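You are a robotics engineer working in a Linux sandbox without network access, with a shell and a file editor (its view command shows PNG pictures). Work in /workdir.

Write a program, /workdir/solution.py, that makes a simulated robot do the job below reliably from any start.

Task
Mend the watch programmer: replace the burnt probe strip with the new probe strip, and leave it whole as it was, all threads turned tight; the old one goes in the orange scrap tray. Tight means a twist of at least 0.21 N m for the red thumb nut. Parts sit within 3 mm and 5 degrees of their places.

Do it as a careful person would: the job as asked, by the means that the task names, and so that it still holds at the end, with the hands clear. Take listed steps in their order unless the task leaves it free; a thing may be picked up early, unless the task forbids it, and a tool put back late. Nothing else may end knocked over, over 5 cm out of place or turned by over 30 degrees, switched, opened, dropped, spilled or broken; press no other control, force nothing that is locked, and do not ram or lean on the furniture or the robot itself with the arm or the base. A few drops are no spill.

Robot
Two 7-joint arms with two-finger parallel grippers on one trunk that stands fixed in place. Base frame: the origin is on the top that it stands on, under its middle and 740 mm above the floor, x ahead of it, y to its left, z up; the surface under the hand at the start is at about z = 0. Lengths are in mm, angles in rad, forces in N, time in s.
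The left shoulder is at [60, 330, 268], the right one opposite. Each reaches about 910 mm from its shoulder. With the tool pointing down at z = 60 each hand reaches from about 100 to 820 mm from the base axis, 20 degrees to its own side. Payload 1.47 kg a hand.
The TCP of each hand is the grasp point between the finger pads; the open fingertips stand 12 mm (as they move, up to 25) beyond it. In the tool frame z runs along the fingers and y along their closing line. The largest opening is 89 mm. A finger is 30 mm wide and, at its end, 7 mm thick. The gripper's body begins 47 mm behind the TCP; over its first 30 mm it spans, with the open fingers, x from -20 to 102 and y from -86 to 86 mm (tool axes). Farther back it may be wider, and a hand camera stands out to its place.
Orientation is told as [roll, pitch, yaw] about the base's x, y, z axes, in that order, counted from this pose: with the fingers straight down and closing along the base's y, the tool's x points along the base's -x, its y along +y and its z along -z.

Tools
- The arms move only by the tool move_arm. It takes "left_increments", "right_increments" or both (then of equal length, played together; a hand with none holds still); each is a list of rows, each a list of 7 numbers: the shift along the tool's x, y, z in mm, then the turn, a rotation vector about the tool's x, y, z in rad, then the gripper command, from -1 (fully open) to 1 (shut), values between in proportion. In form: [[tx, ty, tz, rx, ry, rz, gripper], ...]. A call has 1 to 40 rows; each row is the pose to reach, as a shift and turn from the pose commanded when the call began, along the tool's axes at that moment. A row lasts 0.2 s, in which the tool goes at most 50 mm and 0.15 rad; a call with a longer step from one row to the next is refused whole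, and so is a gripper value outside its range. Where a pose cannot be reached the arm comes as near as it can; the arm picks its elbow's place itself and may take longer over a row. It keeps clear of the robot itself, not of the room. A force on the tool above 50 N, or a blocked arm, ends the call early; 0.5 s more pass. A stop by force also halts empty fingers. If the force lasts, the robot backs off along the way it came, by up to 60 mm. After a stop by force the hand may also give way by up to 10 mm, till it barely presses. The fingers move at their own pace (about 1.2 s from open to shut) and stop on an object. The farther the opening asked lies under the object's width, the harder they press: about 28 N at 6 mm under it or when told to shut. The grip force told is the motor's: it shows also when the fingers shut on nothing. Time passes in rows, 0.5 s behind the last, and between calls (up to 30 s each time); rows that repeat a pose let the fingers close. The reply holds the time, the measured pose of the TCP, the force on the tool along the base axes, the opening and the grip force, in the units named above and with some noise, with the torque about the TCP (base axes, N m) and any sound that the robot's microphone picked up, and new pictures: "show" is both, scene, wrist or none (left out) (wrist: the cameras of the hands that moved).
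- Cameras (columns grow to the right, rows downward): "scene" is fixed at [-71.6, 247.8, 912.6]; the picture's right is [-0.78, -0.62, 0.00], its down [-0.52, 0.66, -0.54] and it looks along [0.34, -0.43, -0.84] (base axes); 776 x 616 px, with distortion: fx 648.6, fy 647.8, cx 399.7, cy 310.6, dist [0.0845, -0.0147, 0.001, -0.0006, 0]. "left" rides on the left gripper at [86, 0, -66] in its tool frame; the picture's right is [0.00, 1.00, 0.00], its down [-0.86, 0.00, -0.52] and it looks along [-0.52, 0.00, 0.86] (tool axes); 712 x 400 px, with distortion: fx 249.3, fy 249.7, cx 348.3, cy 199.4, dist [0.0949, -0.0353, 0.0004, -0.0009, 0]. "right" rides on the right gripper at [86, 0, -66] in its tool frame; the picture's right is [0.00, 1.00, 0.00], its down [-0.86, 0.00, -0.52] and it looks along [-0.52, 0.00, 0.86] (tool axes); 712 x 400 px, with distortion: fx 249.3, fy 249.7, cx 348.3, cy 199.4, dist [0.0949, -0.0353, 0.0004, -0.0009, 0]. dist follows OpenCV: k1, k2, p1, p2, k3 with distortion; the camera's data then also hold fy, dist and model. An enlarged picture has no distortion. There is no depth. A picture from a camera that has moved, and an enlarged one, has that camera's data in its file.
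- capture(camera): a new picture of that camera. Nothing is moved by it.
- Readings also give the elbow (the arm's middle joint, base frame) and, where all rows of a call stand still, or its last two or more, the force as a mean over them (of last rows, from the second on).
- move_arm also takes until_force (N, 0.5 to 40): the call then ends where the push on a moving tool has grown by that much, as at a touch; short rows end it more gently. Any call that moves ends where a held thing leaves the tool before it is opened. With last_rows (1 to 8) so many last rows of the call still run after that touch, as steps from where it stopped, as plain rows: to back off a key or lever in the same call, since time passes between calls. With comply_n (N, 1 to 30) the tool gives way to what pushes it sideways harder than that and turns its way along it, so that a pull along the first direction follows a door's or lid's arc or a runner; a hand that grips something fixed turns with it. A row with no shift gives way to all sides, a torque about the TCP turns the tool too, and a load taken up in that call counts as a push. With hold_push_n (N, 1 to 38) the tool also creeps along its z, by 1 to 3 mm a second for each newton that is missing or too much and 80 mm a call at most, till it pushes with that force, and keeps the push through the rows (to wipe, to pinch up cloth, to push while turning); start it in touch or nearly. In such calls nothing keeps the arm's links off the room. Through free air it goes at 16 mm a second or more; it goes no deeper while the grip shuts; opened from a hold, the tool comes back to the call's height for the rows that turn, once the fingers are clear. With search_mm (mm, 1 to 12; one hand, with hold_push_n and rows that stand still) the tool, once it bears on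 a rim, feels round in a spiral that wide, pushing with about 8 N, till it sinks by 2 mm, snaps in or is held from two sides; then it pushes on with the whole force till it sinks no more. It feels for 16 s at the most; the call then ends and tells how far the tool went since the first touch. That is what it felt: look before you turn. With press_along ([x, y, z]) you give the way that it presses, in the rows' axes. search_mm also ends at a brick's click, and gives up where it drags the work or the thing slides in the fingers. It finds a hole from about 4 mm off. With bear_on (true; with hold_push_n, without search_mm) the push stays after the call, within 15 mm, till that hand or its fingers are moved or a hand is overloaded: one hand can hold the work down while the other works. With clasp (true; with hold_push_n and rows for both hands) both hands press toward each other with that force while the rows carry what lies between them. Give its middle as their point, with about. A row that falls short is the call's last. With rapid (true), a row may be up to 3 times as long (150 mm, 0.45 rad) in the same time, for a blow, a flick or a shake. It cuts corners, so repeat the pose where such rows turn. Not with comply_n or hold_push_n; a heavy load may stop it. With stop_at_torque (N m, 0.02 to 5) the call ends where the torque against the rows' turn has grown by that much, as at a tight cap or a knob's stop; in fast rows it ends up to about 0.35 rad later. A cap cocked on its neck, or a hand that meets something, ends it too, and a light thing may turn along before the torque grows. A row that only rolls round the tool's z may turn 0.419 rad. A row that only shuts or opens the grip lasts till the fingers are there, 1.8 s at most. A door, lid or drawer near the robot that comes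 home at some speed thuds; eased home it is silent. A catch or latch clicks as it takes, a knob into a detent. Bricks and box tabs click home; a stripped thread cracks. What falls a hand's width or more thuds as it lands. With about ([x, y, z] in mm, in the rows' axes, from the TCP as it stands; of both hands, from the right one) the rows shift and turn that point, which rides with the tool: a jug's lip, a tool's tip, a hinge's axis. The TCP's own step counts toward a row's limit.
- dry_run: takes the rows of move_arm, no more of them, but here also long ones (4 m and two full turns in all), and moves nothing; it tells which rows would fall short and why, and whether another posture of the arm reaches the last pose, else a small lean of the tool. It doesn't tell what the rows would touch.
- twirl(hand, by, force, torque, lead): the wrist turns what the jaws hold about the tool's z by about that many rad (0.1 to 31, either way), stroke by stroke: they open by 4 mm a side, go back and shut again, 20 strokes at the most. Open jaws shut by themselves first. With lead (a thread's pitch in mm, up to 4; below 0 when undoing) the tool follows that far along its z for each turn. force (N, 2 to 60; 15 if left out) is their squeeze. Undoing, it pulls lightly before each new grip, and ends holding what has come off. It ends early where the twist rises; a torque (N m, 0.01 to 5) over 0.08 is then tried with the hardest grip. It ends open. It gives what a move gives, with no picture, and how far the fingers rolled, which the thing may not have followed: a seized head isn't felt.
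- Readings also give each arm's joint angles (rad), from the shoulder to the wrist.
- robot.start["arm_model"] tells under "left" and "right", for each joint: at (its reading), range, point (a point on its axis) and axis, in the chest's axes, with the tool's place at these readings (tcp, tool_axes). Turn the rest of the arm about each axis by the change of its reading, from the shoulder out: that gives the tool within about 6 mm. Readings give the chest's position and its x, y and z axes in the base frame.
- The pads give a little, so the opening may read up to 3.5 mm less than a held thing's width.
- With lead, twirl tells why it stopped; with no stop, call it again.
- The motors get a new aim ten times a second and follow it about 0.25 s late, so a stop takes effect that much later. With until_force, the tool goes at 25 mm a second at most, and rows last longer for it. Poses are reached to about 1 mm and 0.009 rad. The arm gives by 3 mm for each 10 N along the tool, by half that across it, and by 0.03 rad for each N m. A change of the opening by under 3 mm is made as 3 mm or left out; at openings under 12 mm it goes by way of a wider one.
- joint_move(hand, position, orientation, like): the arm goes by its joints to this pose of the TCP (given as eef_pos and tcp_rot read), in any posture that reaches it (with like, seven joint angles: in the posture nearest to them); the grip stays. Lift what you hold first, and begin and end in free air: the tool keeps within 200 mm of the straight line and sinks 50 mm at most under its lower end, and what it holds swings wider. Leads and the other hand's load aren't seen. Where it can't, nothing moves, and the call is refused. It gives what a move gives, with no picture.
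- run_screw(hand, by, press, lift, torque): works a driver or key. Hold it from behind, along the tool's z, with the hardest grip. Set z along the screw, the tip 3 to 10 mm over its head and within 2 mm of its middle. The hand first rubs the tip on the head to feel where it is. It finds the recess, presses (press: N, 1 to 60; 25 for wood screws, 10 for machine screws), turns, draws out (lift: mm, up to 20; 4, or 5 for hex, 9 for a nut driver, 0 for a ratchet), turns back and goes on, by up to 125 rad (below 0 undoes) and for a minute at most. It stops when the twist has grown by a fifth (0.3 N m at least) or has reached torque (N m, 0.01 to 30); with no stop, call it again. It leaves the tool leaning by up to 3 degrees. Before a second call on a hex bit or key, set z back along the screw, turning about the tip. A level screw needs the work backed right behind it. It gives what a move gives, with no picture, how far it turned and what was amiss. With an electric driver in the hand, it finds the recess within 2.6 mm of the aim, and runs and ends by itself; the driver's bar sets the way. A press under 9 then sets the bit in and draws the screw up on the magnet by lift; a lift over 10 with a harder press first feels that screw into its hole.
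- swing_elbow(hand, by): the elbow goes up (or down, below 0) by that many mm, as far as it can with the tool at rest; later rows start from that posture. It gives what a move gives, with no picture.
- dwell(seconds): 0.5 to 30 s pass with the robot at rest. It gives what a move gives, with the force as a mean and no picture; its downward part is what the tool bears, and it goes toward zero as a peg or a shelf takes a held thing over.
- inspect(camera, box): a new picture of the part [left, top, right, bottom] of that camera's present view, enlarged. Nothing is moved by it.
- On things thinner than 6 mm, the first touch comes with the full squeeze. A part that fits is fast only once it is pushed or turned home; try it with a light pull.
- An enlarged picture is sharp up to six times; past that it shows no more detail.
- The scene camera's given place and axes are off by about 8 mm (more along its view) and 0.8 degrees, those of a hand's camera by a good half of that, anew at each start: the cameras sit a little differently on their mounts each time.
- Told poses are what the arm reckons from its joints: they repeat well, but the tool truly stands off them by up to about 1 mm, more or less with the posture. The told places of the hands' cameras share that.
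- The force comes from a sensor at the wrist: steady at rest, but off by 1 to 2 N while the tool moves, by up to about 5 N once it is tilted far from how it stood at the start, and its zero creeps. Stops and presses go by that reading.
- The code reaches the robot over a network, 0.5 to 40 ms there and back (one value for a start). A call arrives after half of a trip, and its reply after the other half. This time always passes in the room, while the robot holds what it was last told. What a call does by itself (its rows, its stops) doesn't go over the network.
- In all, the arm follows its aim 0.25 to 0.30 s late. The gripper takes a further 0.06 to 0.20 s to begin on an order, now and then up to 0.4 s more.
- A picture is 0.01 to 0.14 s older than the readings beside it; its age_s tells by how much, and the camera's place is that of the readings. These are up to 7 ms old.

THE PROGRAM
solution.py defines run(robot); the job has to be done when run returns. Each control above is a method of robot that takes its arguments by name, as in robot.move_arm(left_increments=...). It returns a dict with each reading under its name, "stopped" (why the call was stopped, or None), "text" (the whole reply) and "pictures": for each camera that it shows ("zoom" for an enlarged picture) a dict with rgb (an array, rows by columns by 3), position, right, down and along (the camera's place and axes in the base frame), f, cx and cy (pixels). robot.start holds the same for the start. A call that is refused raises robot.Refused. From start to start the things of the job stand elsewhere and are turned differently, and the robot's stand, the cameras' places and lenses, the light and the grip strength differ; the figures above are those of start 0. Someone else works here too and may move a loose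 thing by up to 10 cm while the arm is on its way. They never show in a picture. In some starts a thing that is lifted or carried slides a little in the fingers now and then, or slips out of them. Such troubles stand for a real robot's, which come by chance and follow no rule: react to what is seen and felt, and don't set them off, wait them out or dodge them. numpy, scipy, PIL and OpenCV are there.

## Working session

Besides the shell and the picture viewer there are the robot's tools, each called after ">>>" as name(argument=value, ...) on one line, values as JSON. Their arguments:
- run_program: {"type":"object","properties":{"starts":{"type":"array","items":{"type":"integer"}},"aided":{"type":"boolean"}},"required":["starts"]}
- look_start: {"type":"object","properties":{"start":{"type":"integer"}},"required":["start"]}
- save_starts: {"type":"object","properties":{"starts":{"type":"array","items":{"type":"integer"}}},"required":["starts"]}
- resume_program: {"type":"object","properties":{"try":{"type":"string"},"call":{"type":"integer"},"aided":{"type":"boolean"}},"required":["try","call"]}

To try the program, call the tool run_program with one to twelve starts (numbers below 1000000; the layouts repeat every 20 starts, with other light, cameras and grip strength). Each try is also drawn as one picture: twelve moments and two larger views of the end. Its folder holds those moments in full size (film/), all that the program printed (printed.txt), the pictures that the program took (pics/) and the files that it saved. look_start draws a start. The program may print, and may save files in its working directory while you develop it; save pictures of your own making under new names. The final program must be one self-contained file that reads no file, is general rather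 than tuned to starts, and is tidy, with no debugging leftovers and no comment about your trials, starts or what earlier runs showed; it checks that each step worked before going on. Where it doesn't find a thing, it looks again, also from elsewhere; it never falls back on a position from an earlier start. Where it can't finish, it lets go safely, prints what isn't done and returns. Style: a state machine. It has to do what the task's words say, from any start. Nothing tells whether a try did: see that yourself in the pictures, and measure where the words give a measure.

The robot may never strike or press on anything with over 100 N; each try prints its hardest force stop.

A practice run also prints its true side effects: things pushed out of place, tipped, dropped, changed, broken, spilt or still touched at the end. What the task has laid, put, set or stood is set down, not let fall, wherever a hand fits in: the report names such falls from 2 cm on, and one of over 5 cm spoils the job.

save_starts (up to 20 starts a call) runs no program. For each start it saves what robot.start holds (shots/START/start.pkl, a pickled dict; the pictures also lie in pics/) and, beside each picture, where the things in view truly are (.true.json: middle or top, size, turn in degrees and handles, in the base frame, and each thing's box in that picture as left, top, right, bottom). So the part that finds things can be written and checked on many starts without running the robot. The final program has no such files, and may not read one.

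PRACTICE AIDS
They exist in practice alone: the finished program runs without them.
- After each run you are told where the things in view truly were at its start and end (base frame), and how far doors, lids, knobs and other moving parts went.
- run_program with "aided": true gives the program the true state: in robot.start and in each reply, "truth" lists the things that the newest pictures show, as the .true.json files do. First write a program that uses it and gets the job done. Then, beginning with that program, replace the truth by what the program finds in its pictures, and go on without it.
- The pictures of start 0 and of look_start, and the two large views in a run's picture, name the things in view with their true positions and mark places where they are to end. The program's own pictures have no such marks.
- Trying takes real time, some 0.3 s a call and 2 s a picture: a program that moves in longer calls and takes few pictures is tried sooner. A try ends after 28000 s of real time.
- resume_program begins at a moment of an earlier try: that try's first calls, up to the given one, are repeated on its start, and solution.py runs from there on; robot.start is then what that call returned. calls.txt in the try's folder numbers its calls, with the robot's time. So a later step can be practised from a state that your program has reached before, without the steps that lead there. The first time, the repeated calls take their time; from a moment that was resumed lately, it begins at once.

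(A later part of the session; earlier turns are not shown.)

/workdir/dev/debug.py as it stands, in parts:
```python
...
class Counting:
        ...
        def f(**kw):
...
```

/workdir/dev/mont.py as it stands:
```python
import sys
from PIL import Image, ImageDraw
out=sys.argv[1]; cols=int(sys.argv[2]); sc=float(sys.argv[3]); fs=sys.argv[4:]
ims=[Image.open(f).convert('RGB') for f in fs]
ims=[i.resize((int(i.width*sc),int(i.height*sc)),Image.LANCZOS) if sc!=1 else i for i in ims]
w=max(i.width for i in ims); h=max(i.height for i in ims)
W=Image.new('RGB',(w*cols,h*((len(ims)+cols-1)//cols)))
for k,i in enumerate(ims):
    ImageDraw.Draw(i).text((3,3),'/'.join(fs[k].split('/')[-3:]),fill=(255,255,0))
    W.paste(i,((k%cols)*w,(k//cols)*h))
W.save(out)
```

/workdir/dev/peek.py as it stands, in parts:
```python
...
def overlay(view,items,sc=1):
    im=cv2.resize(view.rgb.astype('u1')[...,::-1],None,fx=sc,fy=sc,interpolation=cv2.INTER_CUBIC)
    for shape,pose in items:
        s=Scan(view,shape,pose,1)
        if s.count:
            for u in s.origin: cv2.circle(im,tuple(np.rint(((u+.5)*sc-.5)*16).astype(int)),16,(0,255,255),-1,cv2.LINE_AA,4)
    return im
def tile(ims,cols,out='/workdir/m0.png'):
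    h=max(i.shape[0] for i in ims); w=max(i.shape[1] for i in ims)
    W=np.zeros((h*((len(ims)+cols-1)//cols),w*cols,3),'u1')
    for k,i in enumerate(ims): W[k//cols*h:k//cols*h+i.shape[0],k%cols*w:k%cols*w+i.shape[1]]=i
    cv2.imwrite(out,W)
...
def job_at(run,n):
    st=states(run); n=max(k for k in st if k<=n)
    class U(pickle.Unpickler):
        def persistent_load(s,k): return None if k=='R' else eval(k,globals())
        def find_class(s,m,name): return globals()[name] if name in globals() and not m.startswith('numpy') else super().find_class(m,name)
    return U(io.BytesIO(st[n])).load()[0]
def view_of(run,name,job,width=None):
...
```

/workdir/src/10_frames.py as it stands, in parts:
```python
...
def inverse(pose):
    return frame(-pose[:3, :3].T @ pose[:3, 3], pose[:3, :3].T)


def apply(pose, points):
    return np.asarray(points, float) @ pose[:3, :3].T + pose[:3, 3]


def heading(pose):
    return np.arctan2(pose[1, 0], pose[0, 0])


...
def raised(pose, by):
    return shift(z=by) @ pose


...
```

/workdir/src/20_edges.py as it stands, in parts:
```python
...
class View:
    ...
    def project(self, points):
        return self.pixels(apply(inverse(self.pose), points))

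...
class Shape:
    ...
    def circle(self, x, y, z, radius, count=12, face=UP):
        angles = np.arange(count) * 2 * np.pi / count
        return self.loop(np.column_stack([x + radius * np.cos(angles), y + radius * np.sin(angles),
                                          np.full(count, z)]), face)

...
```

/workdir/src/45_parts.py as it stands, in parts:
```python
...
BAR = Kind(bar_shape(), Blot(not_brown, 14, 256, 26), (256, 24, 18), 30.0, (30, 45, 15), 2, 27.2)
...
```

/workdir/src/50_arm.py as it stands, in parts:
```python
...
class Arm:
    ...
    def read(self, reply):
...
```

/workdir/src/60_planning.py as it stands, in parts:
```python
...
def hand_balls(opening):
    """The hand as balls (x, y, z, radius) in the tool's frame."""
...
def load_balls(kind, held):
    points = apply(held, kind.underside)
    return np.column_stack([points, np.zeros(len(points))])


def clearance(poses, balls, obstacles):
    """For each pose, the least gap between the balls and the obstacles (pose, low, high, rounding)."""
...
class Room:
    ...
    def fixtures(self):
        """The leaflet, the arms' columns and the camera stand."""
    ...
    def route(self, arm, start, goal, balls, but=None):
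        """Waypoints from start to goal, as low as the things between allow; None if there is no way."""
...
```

```bash
cd /workdir && ls runs | tail -8; cat runs/026_start11/printed.txt | cut -c1-220 | sed -n 1,400p | grep -n "" | sed -n '150,330p'
```

```text
022_start0
023_start0
024_start0
025_start0
026_start0
026_start11
026_start18
026_start5
150:[298 508s] VERIFY  
151:   fit 0.94 [ 2.   0.4 -0.3] [ 0  1 -7] at [ 377.8 -421.1   -0.3]
152:[299 508s] SIGHT nest plate right tool [-28.   0.] roll 1.0 -> SEAT [308. -55.] -45 roll 1.4
153:   fit 0.97 [-0.1  0.1 -0.3] [0 1 0] at [ 377.9 -421.2   -0.3]
154:   fit 0.96 [-0.1  0.1 -0.3] [ 0  0 -6] at [ 377.9 -421.2   -0.3]
155:[301 510s] GRASP  
156:   fit 0.91 [-0.2 -0.2 -0.7] [ 0  0 -1] at [ 377.9 -420.9   -0.7]
157:[307 516s] LIFT  
158:   fit 0.95 [ 0.   0.6 -1.5] [ 0 -7 -4] at [ 378.8 -422.    10.6]
159:[309 518s] CARRY  
160:   fit 0.60 [-0.  -0.1 -5.7] [0 5 2] at [307.  -54.1 105.2]
161:[311 523s] ENTER  
162:   probe (0, 0) False [  0.5  -0.1 -49.3] [-0.2  0.  -2.8] [0.04 0.01 0.  ]
163:[315 528s] LOWER  
164:   down [-0.2  0.8 -0.6] [ 1.2  0.8 -3.4] [0.03 0.   0.  ]
165:[317 533s] RELEASE  
166:[319 536s] VERIFY  
167:   fit 0.87 [ 1.4 -0.5 -0.4] [ 2 -3  0] at [308.5 -56.2  46.6]
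168:Done: nest plate on the programmer.
169:[320 536s] SIGHT clamp bar right tool [-30.   0.] roll 0.7 -> SEAT [308. -55.] -45 roll 1.4
170:   fit 0.75 [-0.3 -0.2 -0.1] [0 0 1] at [ 314.2 -341.2   -0.1]
171:   fit 0.75 [-4.5 -0.2 -0.1] [  0   0 -12] at [ 314.2 -341.2   -0.1]
172:[322 540s] GRASP  
173:   fit 0.66 [-0.2  0.  -0.1] [ 0  0 -2] at [ 314.3 -341.1   -0.1]
174:[330 548s] LIFT  
175:   fit 0.69 [-0.6  0.8 -1.5] [  0 -31   0] at [ 314.9 -341.8   11.4]
176:[332 550s] CARRY  
177:   fit 0.89 [ 1.2 -0.4  7.7] [ 0  9 -1] at [308.8 -55.7 112.3]
178:[334 554s] ENTER  
179:   probe (0, 0) False [  0.2   0.4 -24.1] [ 3.4  0.5 -1.2] [-0.03 -0.06  0.  ]
180:[338 559s] LOWER  
181:   down [ -0.    0.5 -17.5] [ 1.   0.5 -2.3] [ 0.01 -0.02  0.02]
182:Setback in LOWER: the clamp bar stops short of its place
183:[339 561s] RECOVER  
184:[339 561s] LIFT  
185:   fit 0.79 [-0.   0.1  2.2] [ 0 26 -1] at [308.2 -55.1  99.6]
186:[341 562s] CARRY  
187:   fit 0.85 [-0.1 -0.2 -3.3] [ 0 -4  1] at [306.1 -54.8 101.3]
188:[343 564s] ENTER  
189:   probe (0, 0) True [ -0.   -0.3 -29.7] [ 0.8  0.2 -2.6] [ 0.04 -0.03 -0.08]
190:   fit 0.85 [ 0.3 -0.   0.1] [  0 -25   3] at [307.3 -54.7 101.3]
191:   probe (1.5, 0) True [  0.3   0.4 -24.7] [ 0.7  0.9 -2.8] [0.03 0.01 0.04]
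192:   fit 0.89 [-0.1  0.  -0.6] [  0 -35   6] at [308.6 -55.6  96.3]
193:   probe (-1.5, 0) False [  0.4   0.6 -24. ] [ 8.6 -6.3  1. ] [-0.38 -0.52  0.31]
194:[359 580s] LOWER  
195:   down [ -0.1   0.2 -16.8] [ 0.   0.2 -2.5] [ 0.   -0.06  0.09]
196:Setback in LOWER: the clamp bar stops short of its place
197:[360 581s] RECOVER  
198:[360 581s] LIFT  
199:   fit 0.97 [ 0.  -0.6 -4.7] [  0 -13  -3] at [307.2 -55.   94.8]
200:[362 583s] CARRY  
201:   fit 0.91 [-0.1  1.1  1.1] [  0 -38  -2] at [ 314.4 -343.5   47.1]
202:[364 587s] LOWER  
203:   down [-0.1  0.3 -0.9] [ 0.   0.8 -1.1] [-0.06  0.03 -0.03]
204:[367 593s] RELEASE  
205:[369 596s] VERIFY  
206:   fit 0.87 [ 0.6  0.4 -0.1] [ 0  1 -1] at [ 314.  -342.9   -0.1]
207:[370 596s] SIGHT clamp bar right tool [-30.   0.] roll 0.8 -> SEAT [308. -55.] -45 roll 1.4
208:   fit 0.78 [ 0.4  0.1 -0.1] [0 0 1] at [ 313.9 -343.3   -0.1]
209:   fit 0.78 [-3.9  0.1 -0.1] [0 0 9] at [ 313.8 -343.3   -0.1]
210:[372 597s] GRASP  
211:   fit 0.67 [-0.2 -0.1 -0.2] [ 0  0 -2] at [ 314.  -343.1   -0.2]
212:[380 605s] LIFT  
213:   fit 0.69 [-0.3  0.7 -2. ] [  0 -28   1] at [ 314.9 -343.9   10.3]
214:[382 606s] CARRY  
215:   fit 0.85 [ 0.5 -0.3  7.6] [ 0 43 -7] at [309.6 -55.7 113.1]
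216:[384 611s] ENTER  
217:   probe (0, 0) False [ -0.5   0.7 -24.7] [ 3.1  0.  -0.8] [ 0.15  0.05 -0.21]
218:   fit 0.86 [ 0.2 -0.  -1. ] [  0 -25   3] at [308.2 -55.2  94.3]
219:   probe (1.5, 0) True [ -0.5   0.6 -27.6] [ 0.7  1.7 -2.7] [ 0.03 -0.05 -0.11]
220:   fit 0.87 [-0.3 -0.7 -4.6] [ 0 27 -2] at [308.4 -56.9  95.2]
221:   probe (-1.5, 0) True [ -0.8   0.1 -28. ] [ 0.  -0.1 -2.2] [0.04 0.04 0.  ]
222:   fit 0.92 [-0.2 -0.4 -1.7] [ 0 -1  1] at [306.7 -53.9  98.7]
223:   probe (0, 1.5) True [ -0.2   0.3 -24.9] [-0.2  0.1 -2. ] [-0.01  0.01  0.01]
224:   fit 0.97 [ 0.2 -0.1 -1.8] [ 0 -9  5] at [309.2 -53.4  95.8]
225:   probe (0, -1.5) True [ -0.4   0.2 -26.4] [ 0.1 -0.4 -1.2] [-0.06 -0.08 -0.02]
226:   fit 0.91 [-0.3  0.1 -1.8] [0 6 0] at [306.8 -56.1  97. ]
227:   probe (1.5, 1.5) False [ -0.4   0.  -23. ] [ 0.1  0.1 -2. ] [0.   0.05 0.  ]
228:[416 643s] LOWER  
229:   down [ -0.3   0.9 -18.4] [-0.4  0.3 -2.2] [-0.02 -0.02  0.  ]
230:Setback in LOWER: the clamp bar stops short of its place
231:[417 644s] RECOVER  
232:[417 644s] LIFT  
233:   fit 0.95 [-0.3 -0.2 -0.7] [ 0 56  1] at [310.  -54.8  98.9]
234:[419 646s] CARRY  
235:   fit 0.94 [ 0.3  0.  -0.1] [ 0  2 -1] at [309.4 -55.1 105.2]
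236:[421 647s] ENTER  
237:   probe (0, 0) False [ -1.6  -0.5 -23.3] [-0.1  0.4 -1.8] [-0.03  0.02  0.  ]
238:[425 652s] LOWER  
239:   down [-0.6 -0.5 -8.3] [-0.1  0.2 -2.3] [ 0.    0.03 -0.01]
240:Setback in LOWER: the clamp bar stops short of its place
241:[426 654s] RECOVER  
242:[426 654s] LIFT  
243:   fit 0.82 [-0.5  0.2 -0.8] [ 0 29  4] at [309.3 -53.8  97.6]
244:[428 656s] CARRY  
245:   fit 0.74 [-0.5  1.3 -5.1] [  0 -17   2] at [ 291.3 -320.2   40.2]
246:[430 662s] LOWER  
247:   down [ 1.1 -0.2 -1.9] [-0.2  0.1 -2.2] [-0.03 -0.08  0.  ]
248:[433 667s] RELEASE  
249:[435 670s] VERIFY  
250:   fit 0.87 [-3.1  0.7 -0.1] [0 1 4] at [ 292.8 -319.8   -0.1]
251:[436 670s] SIGHT clamp bar right tool [-30.   0.] roll -0.0 -> SEAT [308. -55.] -45 roll 1.4
252:   fit 0.89 [-0.1  0.2 -0.1] [ 0  1 -1] at [ 292.9 -320.    -0.1]
253:   fit 0.88 [-0.1  0.2 -0.1] [0 1 4] at [ 292.9 -320.    -0.1]
254:[438 672s] GRASP  
255:   fit 0.67 [ 0.3  0.1 -0.1] [0 0 0] at [ 292.6 -320.1   -0.1]
256:[446 680s] LIFT  
257:   fit 0.83 [-0.1  1.  -2.4] [  0 -21   1] at [ 292.9 -320.6   10.1]
258:[448 681s] CARRY  
259:   fit 0.67 [ 1.5 -0.5  8.1] [  0  75 -11] at [307. -56. 114.]
260:[450 687s] ENTER  
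261:   probe (0, 0) True [ -2.5   0.8 -24.3] [ 2.4  2.3 -2.6] [ 0.01 -0.06 -0.06]
262:   fit 0.74 [-1.6  0.2 -0.1] [ 0 37  1] at [308.5 -54.3  96.6]
263:   probe (1.5, 0) True [ -1.5   1.1 -30.1] [ 0.2  1.  -2.4] [ 0.01 -0.06 -0.1 ]
264:   fit 0.80 [-1.6 -0.6 -3.7] [ 0 37 -5] at [307.3 -53.5  98. ]
265:   probe (-1.5, 0) True [ -3.7   0.8 -29.4] [ 0.3  0.3 -2.2] [ 0.07 -0.03 -0.06]
266:   fit 0.81 [ 1.3 -0.1 -1.1] [0 0 0] at [308.3 -53.8 101.7]
267:   probe (0, 1.5) True [ -3.4  -0.1 -25.8] [-0.9  1.7 -2.7] [ 0.01 -0.04 -0.05]
268:   fit 0.77 [-1.9  0.2  1.2] [0 0 0] at [307.5 -52.3  99.1]
269:   probe (0, -1.5) True [ -2.3   1.5 -30.9] [ 0.1  2.7 -2.9] [ 0.02  0.   -0.15]
270:   fit 0.76 [ 1.3 -0.2 -2. ] [ 0 27 -1] at [307.5 -54.6 100.5]
271:   probe (1.5, 1.5) True [ -4.8  -0.7 -30.3] [-0.4  0.1 -1.9] [0.05 0.04 0.01]
272:   fit 0.57 [8.3 0.2 0.4] [ 0 70  2] at [316.4 -61.9 103.4]
273:   probe (-1.5, -1.5) True [ -4.2   0.3 -29.9] [ 0.4  0.4 -2.4] [0.11 0.03 0.14]
274:   fit 0.79 [-4.2  0.2 -0.3] [ 0 59  3] at [302.1 -51.8 101.5]
275:   probe (-1.5, 1.5) True [ -7.6  -0.2 -30.9] [-0.3 -0.2 -2. ] [0.07 0.   0.02]
276:   fit 0.73 [ 3.4  0.3 -0.5] [ 0 54  2] at [310.7 -56.7 103.6]
277:   probe (1.5, -1.5) True [ -8.8  -0.8 -31.2] [-0.5  0.  -1.9] [ 0.04 -0.02  0.02]
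278:   fit 0.67 [ 3.7 -0.4 -4.1] [ 0 48  0] at [308.8 -61.1 100.3]
279:   probe (3, 0) False [ -7.6   0.5 -22.7] [1.  1.9 0.3] [ 0.23  0.11 -0.11]
280:[508 739s] LOWER  
281:   down [ -4.7   0.4 -14.6] [ 1.5  2.5 -2.1] [-0.02 -0.06 -0.08]
282:Setback in LOWER: the clamp bar stops short of its place
283:[509 741s] RECOVER  
284:[509 741s] LIFT  
285:   fit 0.86 [-1.8 -1.  -4.9] [ 0 24  5] at [308.  -57.6  93.7]
286:[511 742s] CARRY  
287:   fit 0.91 [ 0.4 -0.2 -0.1] [ 0 -9  3] at [310.6 -57.6 104.9]
288:[513 744s] ENTER  
289:   probe (0, 0) True [ -8.4   0.  -23.3] [-1.2 -0.2  0.1] [ 0.02 -0.02  0.03]
290:   fit 0.92 [ 0.6  0.  -0.4] [ 0 -3  2] at [310.6 -57.7  96.3]
291:   probe (1.5, 0) True [ -7.7  -0.1 -23.2] [-0.4  0.6 -0.1] [-0.17 -0.13  0.  ]
292:   fit 0.85 [-1.  -0.2 -0. ] [0 6 0] at [310.1 -57.7  95.5]
293:   probe (-1.5, 0) False [ -7.8  -0.  -22.1] [-0.2 -0.3 -2.2] [0.08 0.02 0.03]
294:[529 762s] LOWER  
295:   down [-3.5  0.6 -9.8] [-0.5  0.1 -2. ] [ 0.03 -0.03  0.02]
296:Setback in LOWER: the clamp bar stops short of its place
297:[530 764s] RECOVER  
298:[530 764s] LIFT  
299:   fit 0.90 [ 0.5 -0.   0.4] [ 0 -2  1] at [309.3 -56.7  99.7]
300:[532 765s] CARRY  
301:   fit 0.71 [ 8.3  0.8 -6.2] [  0 -36  10] at [ 284.9 -320.3   37.8]
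302:[534 772s] LOWER  
303:   down [1.2 0.3 4.6] [-0.3  0.5 -1.5] [-0.08  0.02  0.01]
304:[537 778s] RELEASE  
305:[539 781s] VERIFY  
306:   fit 0.74 [-0.6  2.  -0. ] [ 0  0 -8] at [ 293.7 -320.9   -0. ]
307:[540 781s] SIGHT clamp bar right tool [-30.   0.] roll -0.0 -> SEAT [308. -55.] -45 roll 1.4
308:   fit 0.69 [-1.3 -0.1 -0. ] [0 0 0] at [ 295.1 -320.8   -0. ]
309:   fit 0.73 [ 0.3  0.1 -0.1] [ 0  0 -7] at [ 302.4 -321.    -0.1]
310:[542 783s] GRASP  
311:   fit 0.67 [-0.5  0.1 -0.2] [0 1 1] at [ 302.9 -321.1   -0.2]
312:[550 791s] LIFT  
313:   fit 0.82 [-0.4  1.1 -1.7] [  0 -24   1] at [ 303.2 -321.8   10.1]
314:[552 792s] CARRY  
315:   fit 0.83 [ 1.7 -0.5  8.2] [ 0 62 -9] at [308.  -55.9 113.7]
316:[554 798s] ENTER  
317:   probe (0, 0) True [ -1.4  -0.9 -28.6] [ 0.3  0.3 -2.6] [0.03 0.06 0.04]
318:   fit 0.79 [-1.1 -0.1 -4. ] [ 0 81  8] at [306.2 -55.5  95.9]
319:   probe (1.5, 0) True [ -3.3  -0.6 -30. ] [-0.7  1.9 -2.4] [0.07 0.01 0.16]
320:   fit 0.84 [-1.3 -0.6 -4.7] [ 0 44 -3] at [307.2 -57.7  98.1]
321:   probe (-1.5, 0) False [ -4.2   0.3 -22.9] [-0.6  0.5 -2. ] [-0.03 -0.03  0.01]
322:[570 814s] LOWER  
323:   down [-0.4  0.8 -3.2] [-0.1  0.4 -2.4] [ 0.   -0.05 -0.03]
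324:Setback in LOWER: the clamp bar stops short of its place
325:[572 817s] RECOVER  
326:[572 817s] LIFT  
327:   fit 0.81 [ 0.1 -0.3 -1. ] [0 6 0] at [307.2 -54.1  98.1]
328:[574 819s] CARRY  
329:   fit 0.94 [ 1.9 -0.5 -2.9] [  0 -19   3] at [308.2 -56.6 101.6]
330:[576 821s] ENTER  
```

View /workdir/runs/026_start18/film.png

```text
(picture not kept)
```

```bash
cd /workdir && cat runs/026_start18/printed.txt | cut -c1-220 | sed -n '1,140p'; sed -n '140,175p' runs/026_start18/calls.txt | cut -c1-200
```

```text
[0 0s] SURVEY  
[11 14s] CALIBRATE  
   cal 0.72 n=4 [ 3.22  3.07 -5.28] [-1. -1. 10.] [330.57  44.75] -1.5691
   cal 0.74 n=4 [2.1  0.14 4.73] [ 2. -5. -1.] [331.69  45.61] -1.5656
[31 54s] SIGHT left thumb nut left tool [-0.  0.] roll -1.8 -> TABLE [192.  48.] 0 roll 0.4
   fit 0.74 [-0.1  0.   0.2] [0 0 6] at [330.4 159.8  84.2]
[36 66s] GRASP  
   fit 0.87 [-0.3 -0.   0. ] [0 0 2] at [330.4 160.2  84. ]
[42 72s] UNSCREW  
   turns 0.40:-0.06:3 3.19:0.03:1 3.59:-0.03:4 3.59:-0.03:2 3.59:0.01:0 3.59:-0.03:0 3.59:-0.02:0 3.59:-0.03:0 3.59:0.00:0 3.59:-0.03:1 3.59:-0.03:0 3.59:0.00:3
[66 150s] LIFT  
   fit 0.90 [-2.4  2.2 -0.3] [-2 -2 -9] at [329.5 156.9 106.3]
[68 151s] CARRY  
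   fit 1.00 [ 1.  -1.3  0.4] [  0  -1 -14] at [192.7  46.7  44.8]
[70 156s] LOWER  
   down [0.7 0.4 0.4] [0.  0.3 0.3] [-0.05 -0.01  0.  ]
[73 162s] RELEASE  
[75 165s] VERIFY  
   fit 1.00 [ 0.1 -1.2  0. ] [  0   0 -21] at [192.1  46.8   0. ]
Done: left thumb nut on the table.
[76 165s] SIGHT right thumb nut left tool [-0.  0.] roll -1.8 -> TABLE [192. -48.] -21 roll -0.3
   fit 0.79 [-0.1  0.1  0.3] [ 0  0 11] at [330.9 -70.2  84.3]
[78 170s] GRASP  
   fit 0.98 [-0.2  0.2 -0.3] [ 0  0 17] at [331.  -70.   83.7]
[86 177s] UNSCREW  
   turns 0.40:-0.03:4 3.19:-0.02:2 3.59:-0.03:2 3.59:-0.01:3 3.59:-0.02:3 3.59:0.00:4 3.59:-0.03:2 3.59:-0.03:0 3.59:-0.01:1 3.59:-0.02:1 3.59:0.02:0 3.59:0.01:0
[110 254s] LIFT  
   fit 0.96 [-1.   0.8 -0.3] [ -4  -2 -18] at [330.5 -71.4 105.7]
[112 256s] CARRY  
   fit 1.00 [ 0.8 -0.5 -0. ] [  1  -1 -21] at [192.8 -49.7  44.8]
[114 263s] LOWER  
   down [ 0.6 -0.3 -0.1] [ 0.3 -0.3  0.1] [0.06 0.05 0.01]
[117 269s] RELEASE  
[119 272s] VERIFY  
   fit 1.00 [ 0.7 -1.3  0. ] [ 0  0 -9] at [192.2 -49.4   0. ]
Done: right thumb nut on the table.
[120 272s] SIGHT clamp bar left tool [30. -0.] roll -0.7 -> TABLE [306. 464.] 0 roll -0.4
   fit 0.81 [-0.2 -0.   2.4] [  0 -28  -9] at [330.6  45.   68.4]
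[122 275s] GRASP  
   fit 0.89 [-0.9 -0.1 -2. ] [ 0 18  3] at [330.5  45.8  66.4]
[130 283s] LIFT  
   fit 0.92 [ 0.3  0.3 -3.1] [ 0 39  3] at [330.2  43.7  96.4]
[132 285s] CARRY  
   fit 0.94 [-1.1 -0.9 -0.5] [ 0 -2 -2] at [305.5 463.2  47.3]
[134 290s] LOWER  
   down [ 0.3 -0.  -6.6] [ 0.3 -0.2 -2. ] [ 0.03 -0.03  0.01]
Setback in LOWER: the clamp bar stops short of its place
[136 293s] RECOVER  
[136 293s] LIFT  
   fit 0.90 [-1.2  0.1  0.9] [ 0  0 -1] at [305.  464.6  13.2]
[138 294s] CARRY  
   fit 0.89 [ 1.9  0.1 -0.9] [  0 -10   2] at [524.1 484.1  47. ]
[140 298s] LOWER  
   down [ 0.6 -0.1 -6.8] [ 0.3  0.  -1.6] [-0.04 -0.01  0.01]
Setback in LOWER: the clamp bar stops short of its place
[142 301s] RECOVER  
[142 301s] LIFT  
   fit 0.79 [-1.5 -0.   0.4] [ 0  1 -1] at [521.4 485.8  12.4]
[144 302s] CARRY  
   !! 145 stopped in row 33 (left hand): the force on the tool passed its limit at 58 N (the readings are from after the stop); the commanded pose is now the me
Setback in CARRY: stopped in row 33 (left hand): the force on the tool passed its limit at 58 N (the readings are from after the stop); the commanded pose is now the measured one
[145 310s] RECOVER  
[145 310s] LIFT  
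Setback in LIFT: the clamp bar has left the fingers
[147 311s] RECOVER  
[149 313s] FIND  
   fit 0.17 [ 1.2  0.1 -0. ] [ 0 35 14] at [290.3  95.5  -0. ]
   fit 0.10 [-6.2  4.6  0. ] [0 0 8] at [248.7 137.9   0. ]
[150 313s] SEARCH  
Setback in PLAN: no hand can take the clamp bar to its place
[161 325s] RECOVER  
[161 325s] FIND  
[161 325s] SEARCH  
Setback in PLAN: no hand can take the clamp bar to its place
[170 334s] RECOVER  
[170 334s] FIND  
[170 334s] SEARCH  
Setback in PLAN: no hand can take the clamp bar to its place
[179 342s] RECOVER  
[179 342s] FIND  
[179 342s] SEARCH  
Setback in PLAN: no hand can take the clamp bar to its place
[188 351s] RECOVER  
[188 351s] WITHDRAW  
Not done: clamp bar on the table.
Not done: nest plate on the table.
Not done: burnt probe strip in the scrap tray.
Not done: new probe strip on the programmer.
Not done: nest plate on the programmer.
Not done: clamp bar on the programmer.
Not done: left thumb nut on the programmer.
Not done: right thumb nut on the programmer.
Not done: right thumb nut turned up to 0.12 N m.
Not done: left thumb nut turned up to 0.12 N m.
Not done: right thumb nut turned up to 0.35 N m.
Not done: left thumb nut turned up to 0.35 N m.
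140 297.8 s capture
141 298.5 s move_arm
142 301.3 s move_arm
143 302.5 s move_arm
144 302.5 s capture
145 309.8 s move_arm
146 310.7 s move_arm
147 310.7 s capture
148 312.1 s move_arm
149 313.2 s move_arm
150 313.2 s capture
151 314.8 s move_arm
152 317.0 s joint_move
153 319.2 s joint_move
154 320.0 s move_arm
155 320.0 s capture
156 321.5 s joint_move
157 323.0 s joint_move
158 323.7 s move_arm
159 323.7 s capture
160 325.2 s joint_move
161 325.2 s capture
162 327.7 s joint_move
163 328.5 s move_arm
164 328.5 s capture
165 330.0 s joint_move
166 331.4 s joint_move
167 332.2 s move_arm
168 332.2 s capture
169 333.7 s joint_move
170 333.7 s capture
171 336.2 s joint_move
172 336.9 s move_arm
173 336.9 s capture
174 338.4 s joint_move
175 339.9 s joint_move
```

```bash
cd /workdir && ls runs/026_start11 runs/026_start11/pics | head -30; cat dev/peek.py; sed -n 1,40p dev/lib.py
```

```text
runs/026_start11:
calls.txt
film
film.png
pics
printed.txt
solution.py
states.pkl

runs/026_start11/pics:
000_left.json
000_left.png
000_right.json
000_right.png
000_scene.json
000_scene.png
009_left.json
009_left.png
013_right.json
013_right.png
016_scene.json
016_scene.png
020_left.json
020_left.png
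023_left.json
023_left.png
025_left.json
025_left.png
028_left.json
028_left.png
"""Offline access to a run: job states, pictures, overlays."""
import glob, io, json, pickle, sys, types
for _f in sorted(glob.glob('/workdir/src/*.py')): exec(open(_f).read())
np.set_printoptions(precision=2,suppress=True,linewidth=180)
def loadpic(path):
    p=json.load(open(path.replace('.png','.json'))); p['rgb']=cv2.imread(path)[...,::-1].copy(); return p
def overlay(view,items,sc=1):
    im=cv2.resize(view.rgb.astype('u1')[...,::-1],None,fx=sc,fy=sc,interpolation=cv2.INTER_CUBIC)
    for shape,pose in items:
        s=Scan(view,shape,pose,1)
        if s.count:
            for u in s.origin: cv2.circle(im,tuple(np.rint(((u+.5)*sc-.5)*16).astype(int)),16,(0,255,255),-1,cv2.LINE_AA,4)
    return im
def tile(ims,cols,out='/workdir/m0.png'):
    h=max(i.shape[0] for i in ims); w=max(i.shape[1] for i in ims)
    W=np.zeros((h*((len(ims)+cols-1)//cols),w*cols,3),'u1')
    for k,i in enumerate(ims): W[k//cols*h:k//cols*h+i.shape[0],k%cols*w:k%cols*w+i.shape[1]]=i
    cv2.imwrite(out,W)
def ortho(view,pose,xr,yr,z,res):
    X,Y=np.meshgrid(np.arange(xr[0],xr[1],res),np.arange(yr[1],yr[0],-res))
    return view.sample(view.rgb,view.project(apply(pose,np.dstack([X,Y,X*0+z])))).astype('u1')[...,::-1].copy()
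def states(run): return pickle.load(open(f'/workdir/runs/{run}/states.pkl','rb'))
def job_at(run,n):
    st=states(run); n=max(k for k in st if k<=n)
    class U(pickle.Unpickler):
        def persistent_load(s,k): return None if k=='R' else eval(k,globals())
        def find_class(s,m,name): return globals()[name] if name in globals() and not m.startswith('numpy') else super().find_class(m,name)
    return U(io.BytesIO(st[n])).load()[0]
def view_of(run,name,job,width=None):
    side=name.split('_')[1]
    arm=[a for a in job.arms if a.side==side]
    v=View(loadpic(f'/workdir/runs/{run}/pics/{name}.png'), arm[0].camera if arm else job.scene_camera)
    if arm:
        axes=np.column_stack([(0,1,0),(-.857,0,-.516),(-.516,0,.857)])
        v.tool=v.told@inverse(frame((86,0,-66),turn(rotvec(axes))))
        if width:
            a=types.SimpleNamespace(width=width,pose=v.tool); v.blinds=Arm.fingers(a)
    return v
import itertools, json, glob, pickle, sys
import cv2, numpy as np
from scipy import ndimage
from scipy.spatial.transform import Rotation
np.set_printoptions(precision=3,suppress=True,linewidth=160)
PIXEL_MIDDLE=0.5
MOUNT_DOUBT=np.array([6,6,10,.01,.01,.01])
for f in ('00_header','10_frames','20_edges','30_shapes','40_colours'): exec(open(f'/workdir/src/{f}.py').read())
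def loadpic(path):
    p=json.load(open(path.replace('.png','.json'))); p['rgb']=cv2.imread(path)[...,::-1].copy(); return p
def overlay(view,items,sc=1):
    im=cv2.resize(view.rgb.astype('u1')[...,::-1],None,fx=sc,fy=sc,interpolation=cv2.INTER_CUBIC)
    for shape,pose in items:
        s=Scan(view,shape,pose,1)
        if s.count:
            for u in s.origin: cv2.circle(im,tuple(np.rint(((u+.5)*sc-.5)*16).astype(int)),16,(0,255,255),-1,cv2.LINE_AA,4)
    return im
def tile(ims,cols,out):
    h=max(i.shape[0] for i in ims); w=max(i.shape[1] for i in ims)
    W=np.zeros((h*((len(ims)+cols-1)//cols),w*cols,3),'u1')
    for k,i in enumerate(ims): W[k//cols*h:k//cols*h+i.shape[0],k%cols*w:k%cols*w+i.shape[1]]=i
    cv2.imwrite(out,W)
def ortho(view,pose,xr,yr,z,res):
    X,Y=np.meshgrid(np.arange(xr[0],xr[1],res),np.arange(yr[1],yr[0],-res))
    return view.sample(view.rgb,view.project(apply(pose,np.dstack([X,Y,X*0+z])))).astype('u1')[...,::-1].copy()
def survey_data(s):
    import os
    d=[p for p in (f'/workdir/runs/012_start{s}',f'/workdir/runs/013_start{s}') if os.path.exists(p)][0]
    log=pickle.load(open(d+'/log.pkl','rb'))
    fs=[f for f in sorted(glob.glob(d+'/pics/*.png')) if '/000_' not in f]
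    cams={c:Camera() for c in ('left','right','scene')}
    hand=[f for f in fs if 'scene' not in f]
    out={'park':[],'left':[],'right':[]}
    for f,(tag,side,pose,w) in zip(hand,log['views']):
        inner,tip=w/2,14
        v=View(loadpic(f),cams[side],[(pose,(-15,inner-1,-60),(15,inner+16,tip)),(pose,(-15,-inner-16,-60),(15,1-inner,tip))]); v.tool=pose
        out['park' if tag=='park' else side].append(v)
    out['park'].append(View(loadpic([f for f in fs if 'scene' in f][0]),cams['scene']))
    T={}
    for t in log['truth']:
```

```bash
cd /workdir && cat > dev/p1.py <<'E'
exec(open('/workdir/dev/peek.py').read())
run='026_start11'
calls=[l.split() for l in open(f'/workdir/runs/{run}/calls.txt')]
caps=[int(c[0]) for c in calls if c[-1]=='capture']
fs=[f.split('/')[-1][:-4] for f in sorted(glob.glob(f'/workdir/runs/{run}/pics/*.png'),key=lambda f:int(f.split('/')[-1].split('_')[0])) if '/000_' not in f]
print(len(caps),len(fs))
m=dict(zip(caps,fs))
print([(c,m[c]) for c in caps if 320<c<365])
ims=[]
for c in [332,334,341,343]:
    job=job_at(run,c); v=view_of(run,m[c],job,23)
    print(c,job.held.round(3))
    ims.append(overlay(v,[(BAR.shape,v.tool@job.held)],1.4))
tile(ims,2)
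E
python3 dev/p1.py
```

```text
149 149
[(322, '364_right'), (328, '370_right'), (332, '374_right'), (334, '377_right'), (341, '384_right'), (343, '386_right'), (349, '392_right'), (355, '398_right'), (362, '405_right'), (364, '408_right')]
332 [[ -1.    -0.     0.03 -30.24]
 [ -0.     1.     0.     0.77]
 [ -0.03   0.    -1.    31.46]
 [  0.     0.     0.     1.  ]]
334 [[ -1.    -0.     0.02 -31.18]
 [ -0.     1.     0.     0.37]
 [ -0.02   0.    -1.    23.76]
 [  0.     0.     0.     1.  ]]
341 [[ -1.    -0.    -0.   -31.09]
 [ -0.     1.     0.     0.44]
 [  0.     0.    -1.    21.57]
 [  0.     0.     0.     1.  ]]
343 [[ -1.    -0.     0.   -31.01]
 [ -0.     1.    -0.     0.28]
 [ -0.    -0.    -1.    24.86]
 [  0.     0.     0.     1.  ]]
```

View /workdir/m0.png

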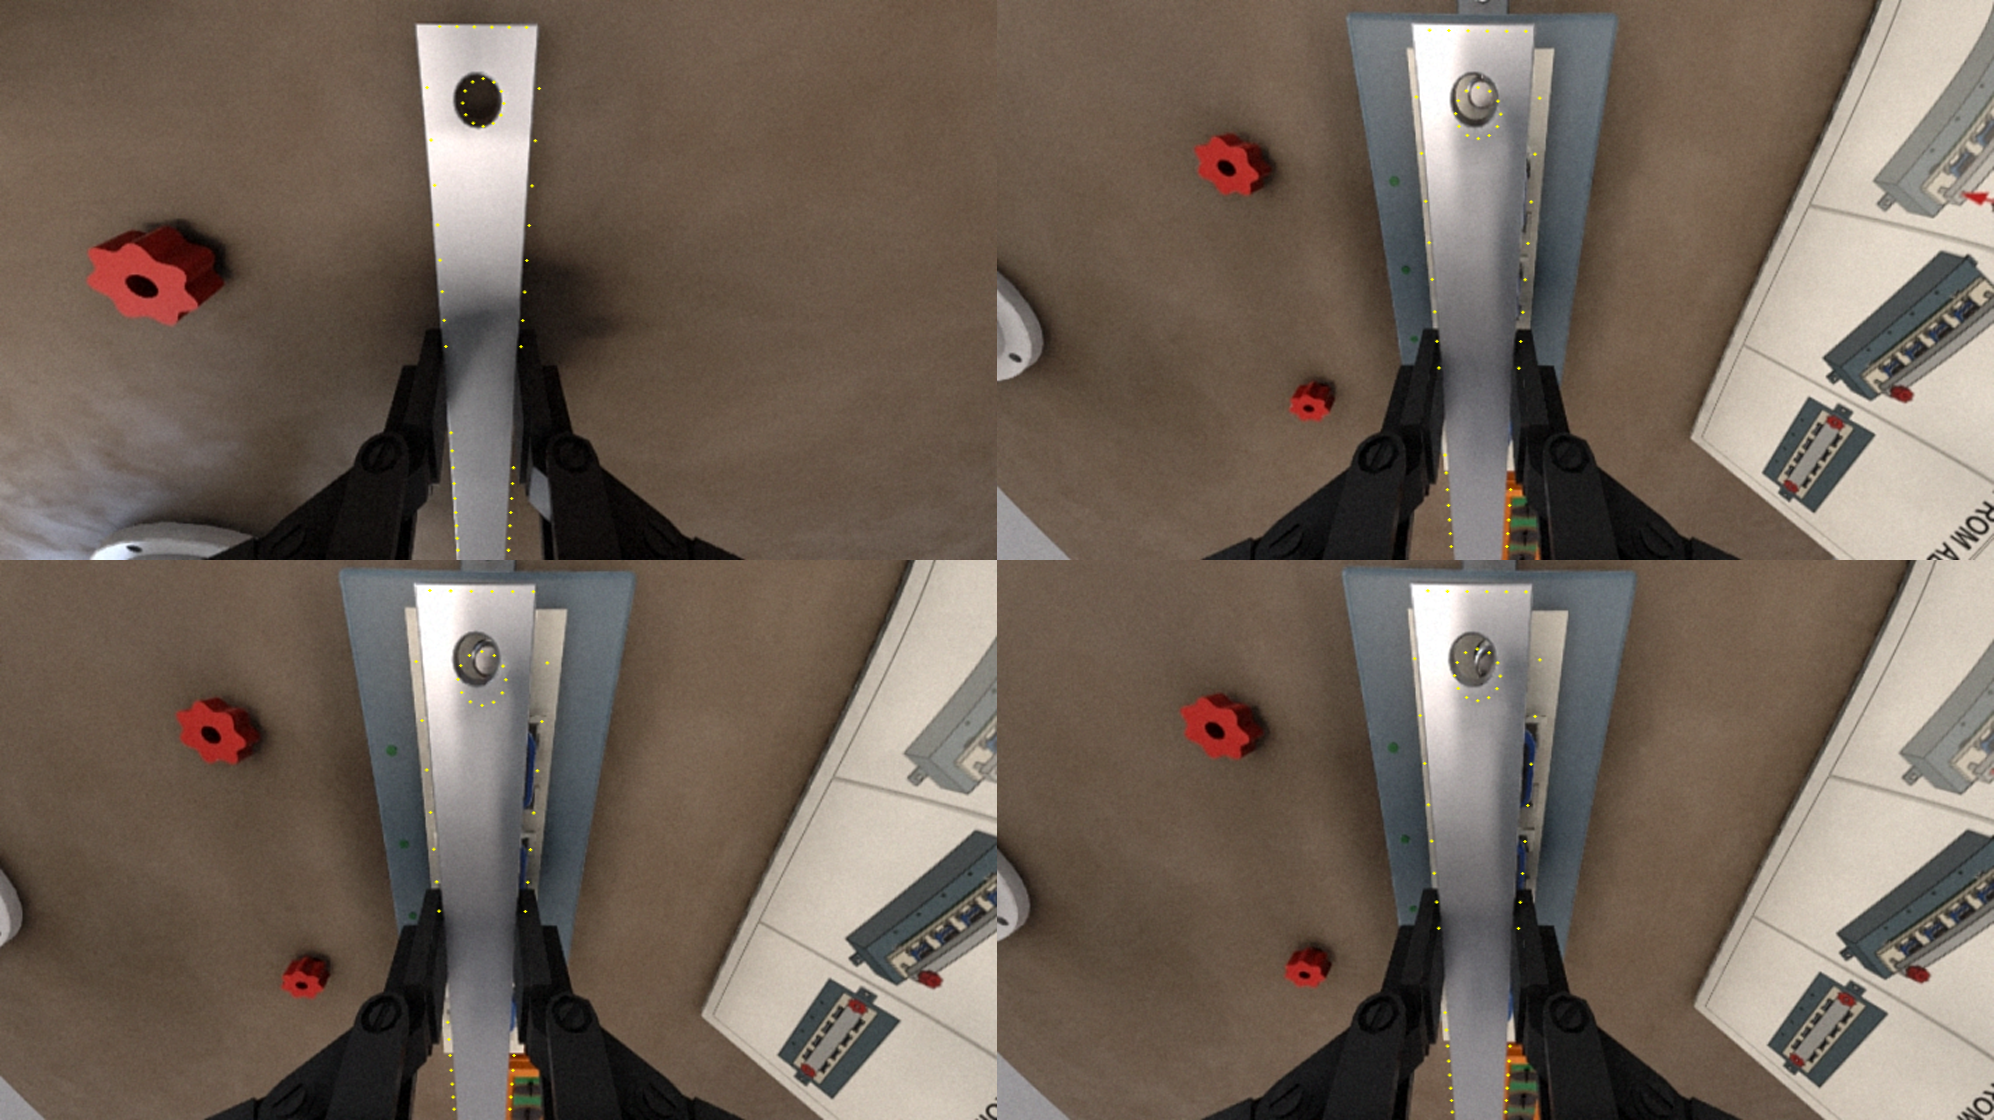

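```bash
cd /workdir && cat > dev/p2.py <<'E'
exec(open('/workdir/dev/peek.py').read())
run='026_start18'
job=job_at(run,144); room=job.room; arm=job.arm
print('leaflet',room.leaflet[:3,3],heading(room.leaflet),'device',room.device[:3,3],heading(room.device),'tray',room.tray[:3,3])
print('aim',arm.aim[:3,3],'goal',job.goal[:3,3],heading(job.goal))
balls=np.vstack([hand_balls(arm.opening),load_balls(job.part.kind,job.held)])
goal=raised(job.goal,45)@inverse(job.held)
w=room.route(arm,arm.aim,goal,balls,job.part)
for p in w: print(p[:3,3].round(),round(heading(p),2),clearance(p[None],balls,room.fixtures()).round())
im=np.dstack([np.clip(room.bare*3,0,255),np.clip(room.inland,0,255),room.bare*0]).astype('u1')
cv2.imwrite('m0.png',cv2.resize(im[::-1,::-1],None,fx=3,fy=3))
E
python3 dev/p2.py; python3 -c "
import json
for t in json.load(open('/workdir/shots/18/pics/000_scene.true.json')) if False else []: print(t)
"; ls shots/18 shots/18/pics; python3 dev/mont.py m1.png 2 1 runs/026_start18/pics/0{09,13}_*.png runs/026_start18/pics/000_scene.png
```

```text
leaflet [406.69 106.64   0.  ] -1.590634313273961 device [331.69  45.61   0.  ] -1.5656343132739612 tray [ 384. -276.    0.]
aim [542.69 464.9   43.72] goal [ 162.34 -144.52    0.  ] 0.007180180594948104
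[543. 465.  82.] -0.78 [55.]
[531. 444.  82.] -0.74 [37.]
[519. 423. 280.] -0.69 [25.]
[506. 402. 286.] -0.65 [13.]
[494. 381. 286.] -0.61 [11.]
[482. 360. 286.] -0.58 [14.]
[470. 339. 280.] -0.54 [19.]
[458. 318. 268.] -0.52 [20.]
[446. 297. 250.] -0.49 [19.]
[434. 276. 238.] -0.47 [20.]
[422. 255. 220.] -0.45 [19.]
[410. 234. 208.] -0.43 [21.]
[398. 213. 190.] -0.41 [19.]
[386. 192. 178.] -0.4 [21.]
[374. 171. 160.] -0.38 [20.]
[362. 150. 154.] -0.37 [25.]
[349. 129. 154.] -0.36 [35.]
[337. 108. 154.] -0.35 [44.]
[325.  87. 154.] -0.33 [53.]
[313.  66. 154.] -0.32 [62.]
[301.  45. 154.] -0.3 [71.]
[289.  24. 154.] -0.27 [76.]
[277.   3. 154.] -0.25 [56.]
[265. -18. 154.] -0.22 [40.]
[253. -39. 154.] -0.19 [30.]
[241. -60. 154.] -0.16 [22.]
[229. -81. 154.] -0.12 [22.]
[ 217. -102.  154.] -0.08 [31.]
[ 205. -123.   82.] -0.04 [67.]
[ 193. -144.   82.] 0.01 [59.]
[ 193. -144.   79.] 0.01 [54.]
shots/18:
pics
start.pkl

shots/18/pics:
000_left.json
000_left.png
000_left.true.json
000_right.json
000_right.png
000_right.true.json
000_scene.json
000_scene.png
000_scene.true.jsonTraceback (most recent call last):
  File "/workdir/dev/mont.py", line 4, in <module>
    ims=[Image.open(f).convert('RGB') for f in fs]
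         ~~~~~~~~~~^^^
    fp = builtins.open(filename, "rb")
FileNotFoundError: [Errno 2] No such file or directory: 'runs/026_start18/pics/009_*.png'
```

View /workdir/m1.png

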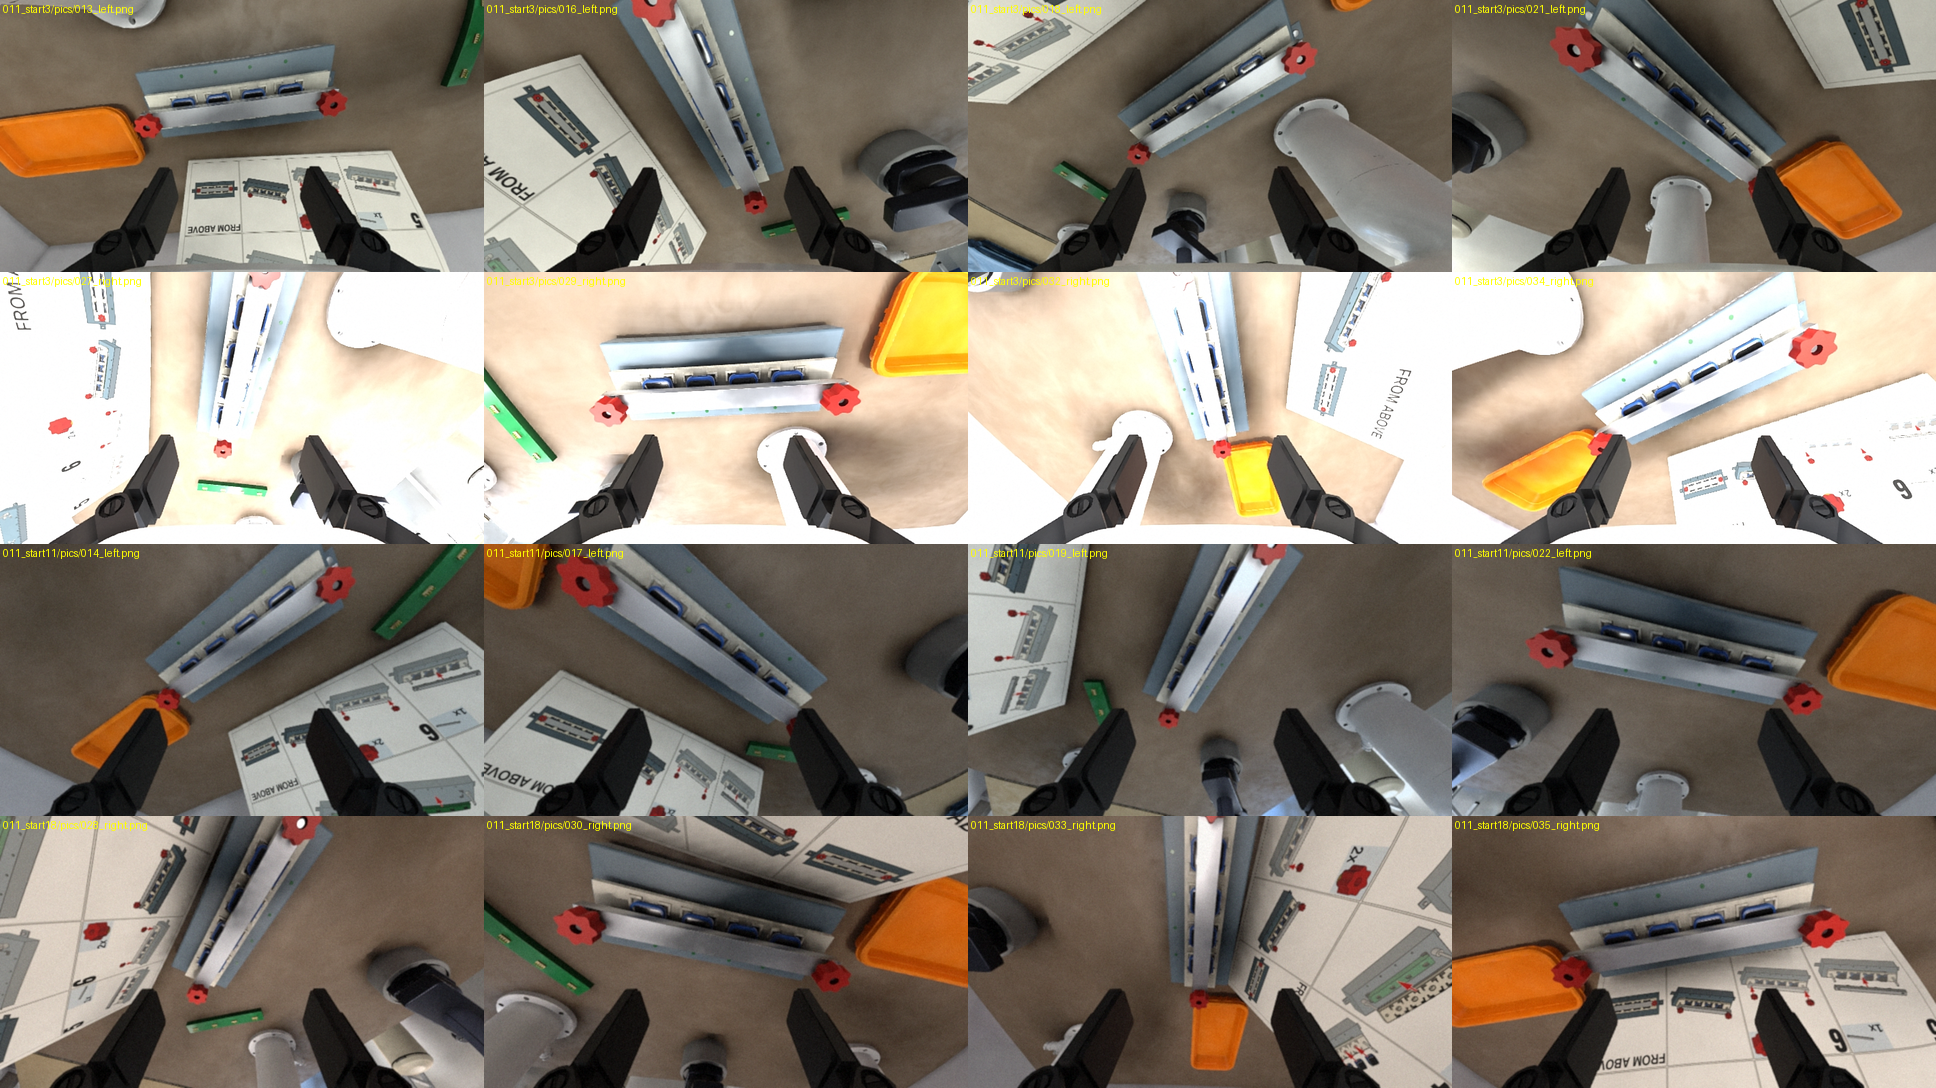

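```bash
cd /workdir && cat > dev/p2.py <<'E'
exec(open('/workdir/dev/peek.py').read())
ims=[]
for run in ['026_start18','026_start11']:
  job=job_at(run,60); room=job.room
  fs=[f.split('/')[-1][:-4] for f in sorted(glob.glob(f'/workdir/runs/{run}/pics/*.png')) if '/000_' not in f][:3]
  for f in fs:
    v=view_of(run,f,job); im=v.rgb.astype('u1')[...,::-1].copy()
    for d,c in ((193,(0,0,255)),(134,(0,255,0))):
        P=apply(room.leaflet,[(-210,0,0),(210,0,0),(210,d,265),(-210,d,265),(-210,0,0)])
        P=np.concatenate([np.linspace(a,b,30) for a,b in zip(P,P[1:])])
        for u in v.project(P): cv2.circle(im,tuple(np.rint(u).astype(int)),1,c,-1)
    ims.append(im)
tile(ims,3)
E
python3 dev/p2.py; grep -i -A12 leaflet shots/18/pics/000_scene.true.json | head -40
```

```text
{"time_s": 0.0, "things": [{"name": "new probe strip", "centre": [219.0, 302.0, 10.0], "size": [190.0, 30.0, 20.0], "yaw": -135.0, "tilt": 0, "foot_top_z": [0.0, 20.0], "box": [120, 509, 277, 570]}, {"name": "nest plate", "centre": [330.0, 45.0, 53.0], "size": [256.0, 54.0, 12.0], "yaw": -90.0, "tilt": 0, "foot_top_z": [47.0, 58.0], "box": [232, 289, 421, 419]}, {"name": "clamp bar", "centre": [330.0, 45.0, 75.0], "size": [256.0, 24.0, 18.0], "yaw": -90.0, "tilt": 0, "foot_top_z": [66.0, 84.0], "box": [236, 294, 414, 403]}, {"name": "blue watch module", "centre": [330.0, 120.0, 60.0], "size": [33.0, 39.0, 11.0], "yaw": -90.0, "tilt": 0, "foot_top_z": [55.0, 66.0], "box": [265, 364, 295, 394]}, {"name": "blue watch module", "centre": [330.0, 70.0, 60.0], "size": [33.0, 39.0, 11.0], "yaw": -90.0, "tilt": 0, "foot_top_z": [55.0, 66.0], "box": [296, 341, 328, 374]}, {"name": "blue watch module", "centre": [330.0, 20.0, 60.0], "size": [33.0, 39.0, 11.0], "yaw": -90.0, "tilt": 0, "foot_top_z": [55.0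, 66.0], "box": [332, 322, 361, 354]}, {"name": "blue watch module", "centre": [330.0, -30.0, 60.0], "size": [33.0, 39.0, 11.0], "yaw": -90.0, "tilt": 0, "foot_top_z": [55.0, 66.0], "box": [362, 303, 392, 335]}, {"name": "red thumb nut", "centre": [330.0, 160.0, 93.0], "size": [30.0, 30.0, 19.0], "yaw": -90.0, "tilt": 0, "foot_top_z": [84.0, 103.0], "box": [233, 372, 258, 398]}, {"name": "red thumb nut", "centre": [330.0, -70.0, 93.0], "size": [30.0, 30.0, 19.0], "yaw": -90.0, "tilt": 0, "foot_top_z": [84.0, 103.0], "box": [390, 280, 413, 305]}, {"name": "orange scrap tray", "top": [380.0, -275.0, 4.0], "size": [226.0, 86.0], "yaw": -90.0}, {"name": "leaflet", "centre": [493.0, 93.0, 133.0], "size": [420.0, 193.0, 265.0], "yaw": -92.0, "tilt": 0, "foot_top_z": [0.0, 265.0], "box": [81, 77, 404, 419]}, {"name": "orange scrap tray", "centre": [380.0, -275.0, 17.0], "size": [260.0, 120.0, 34.0], "yaw": -90.0, "tilt": 0, "foot_top_z": [0.0, 34.0], "box": [409, 148, 591, 286]}]}
```

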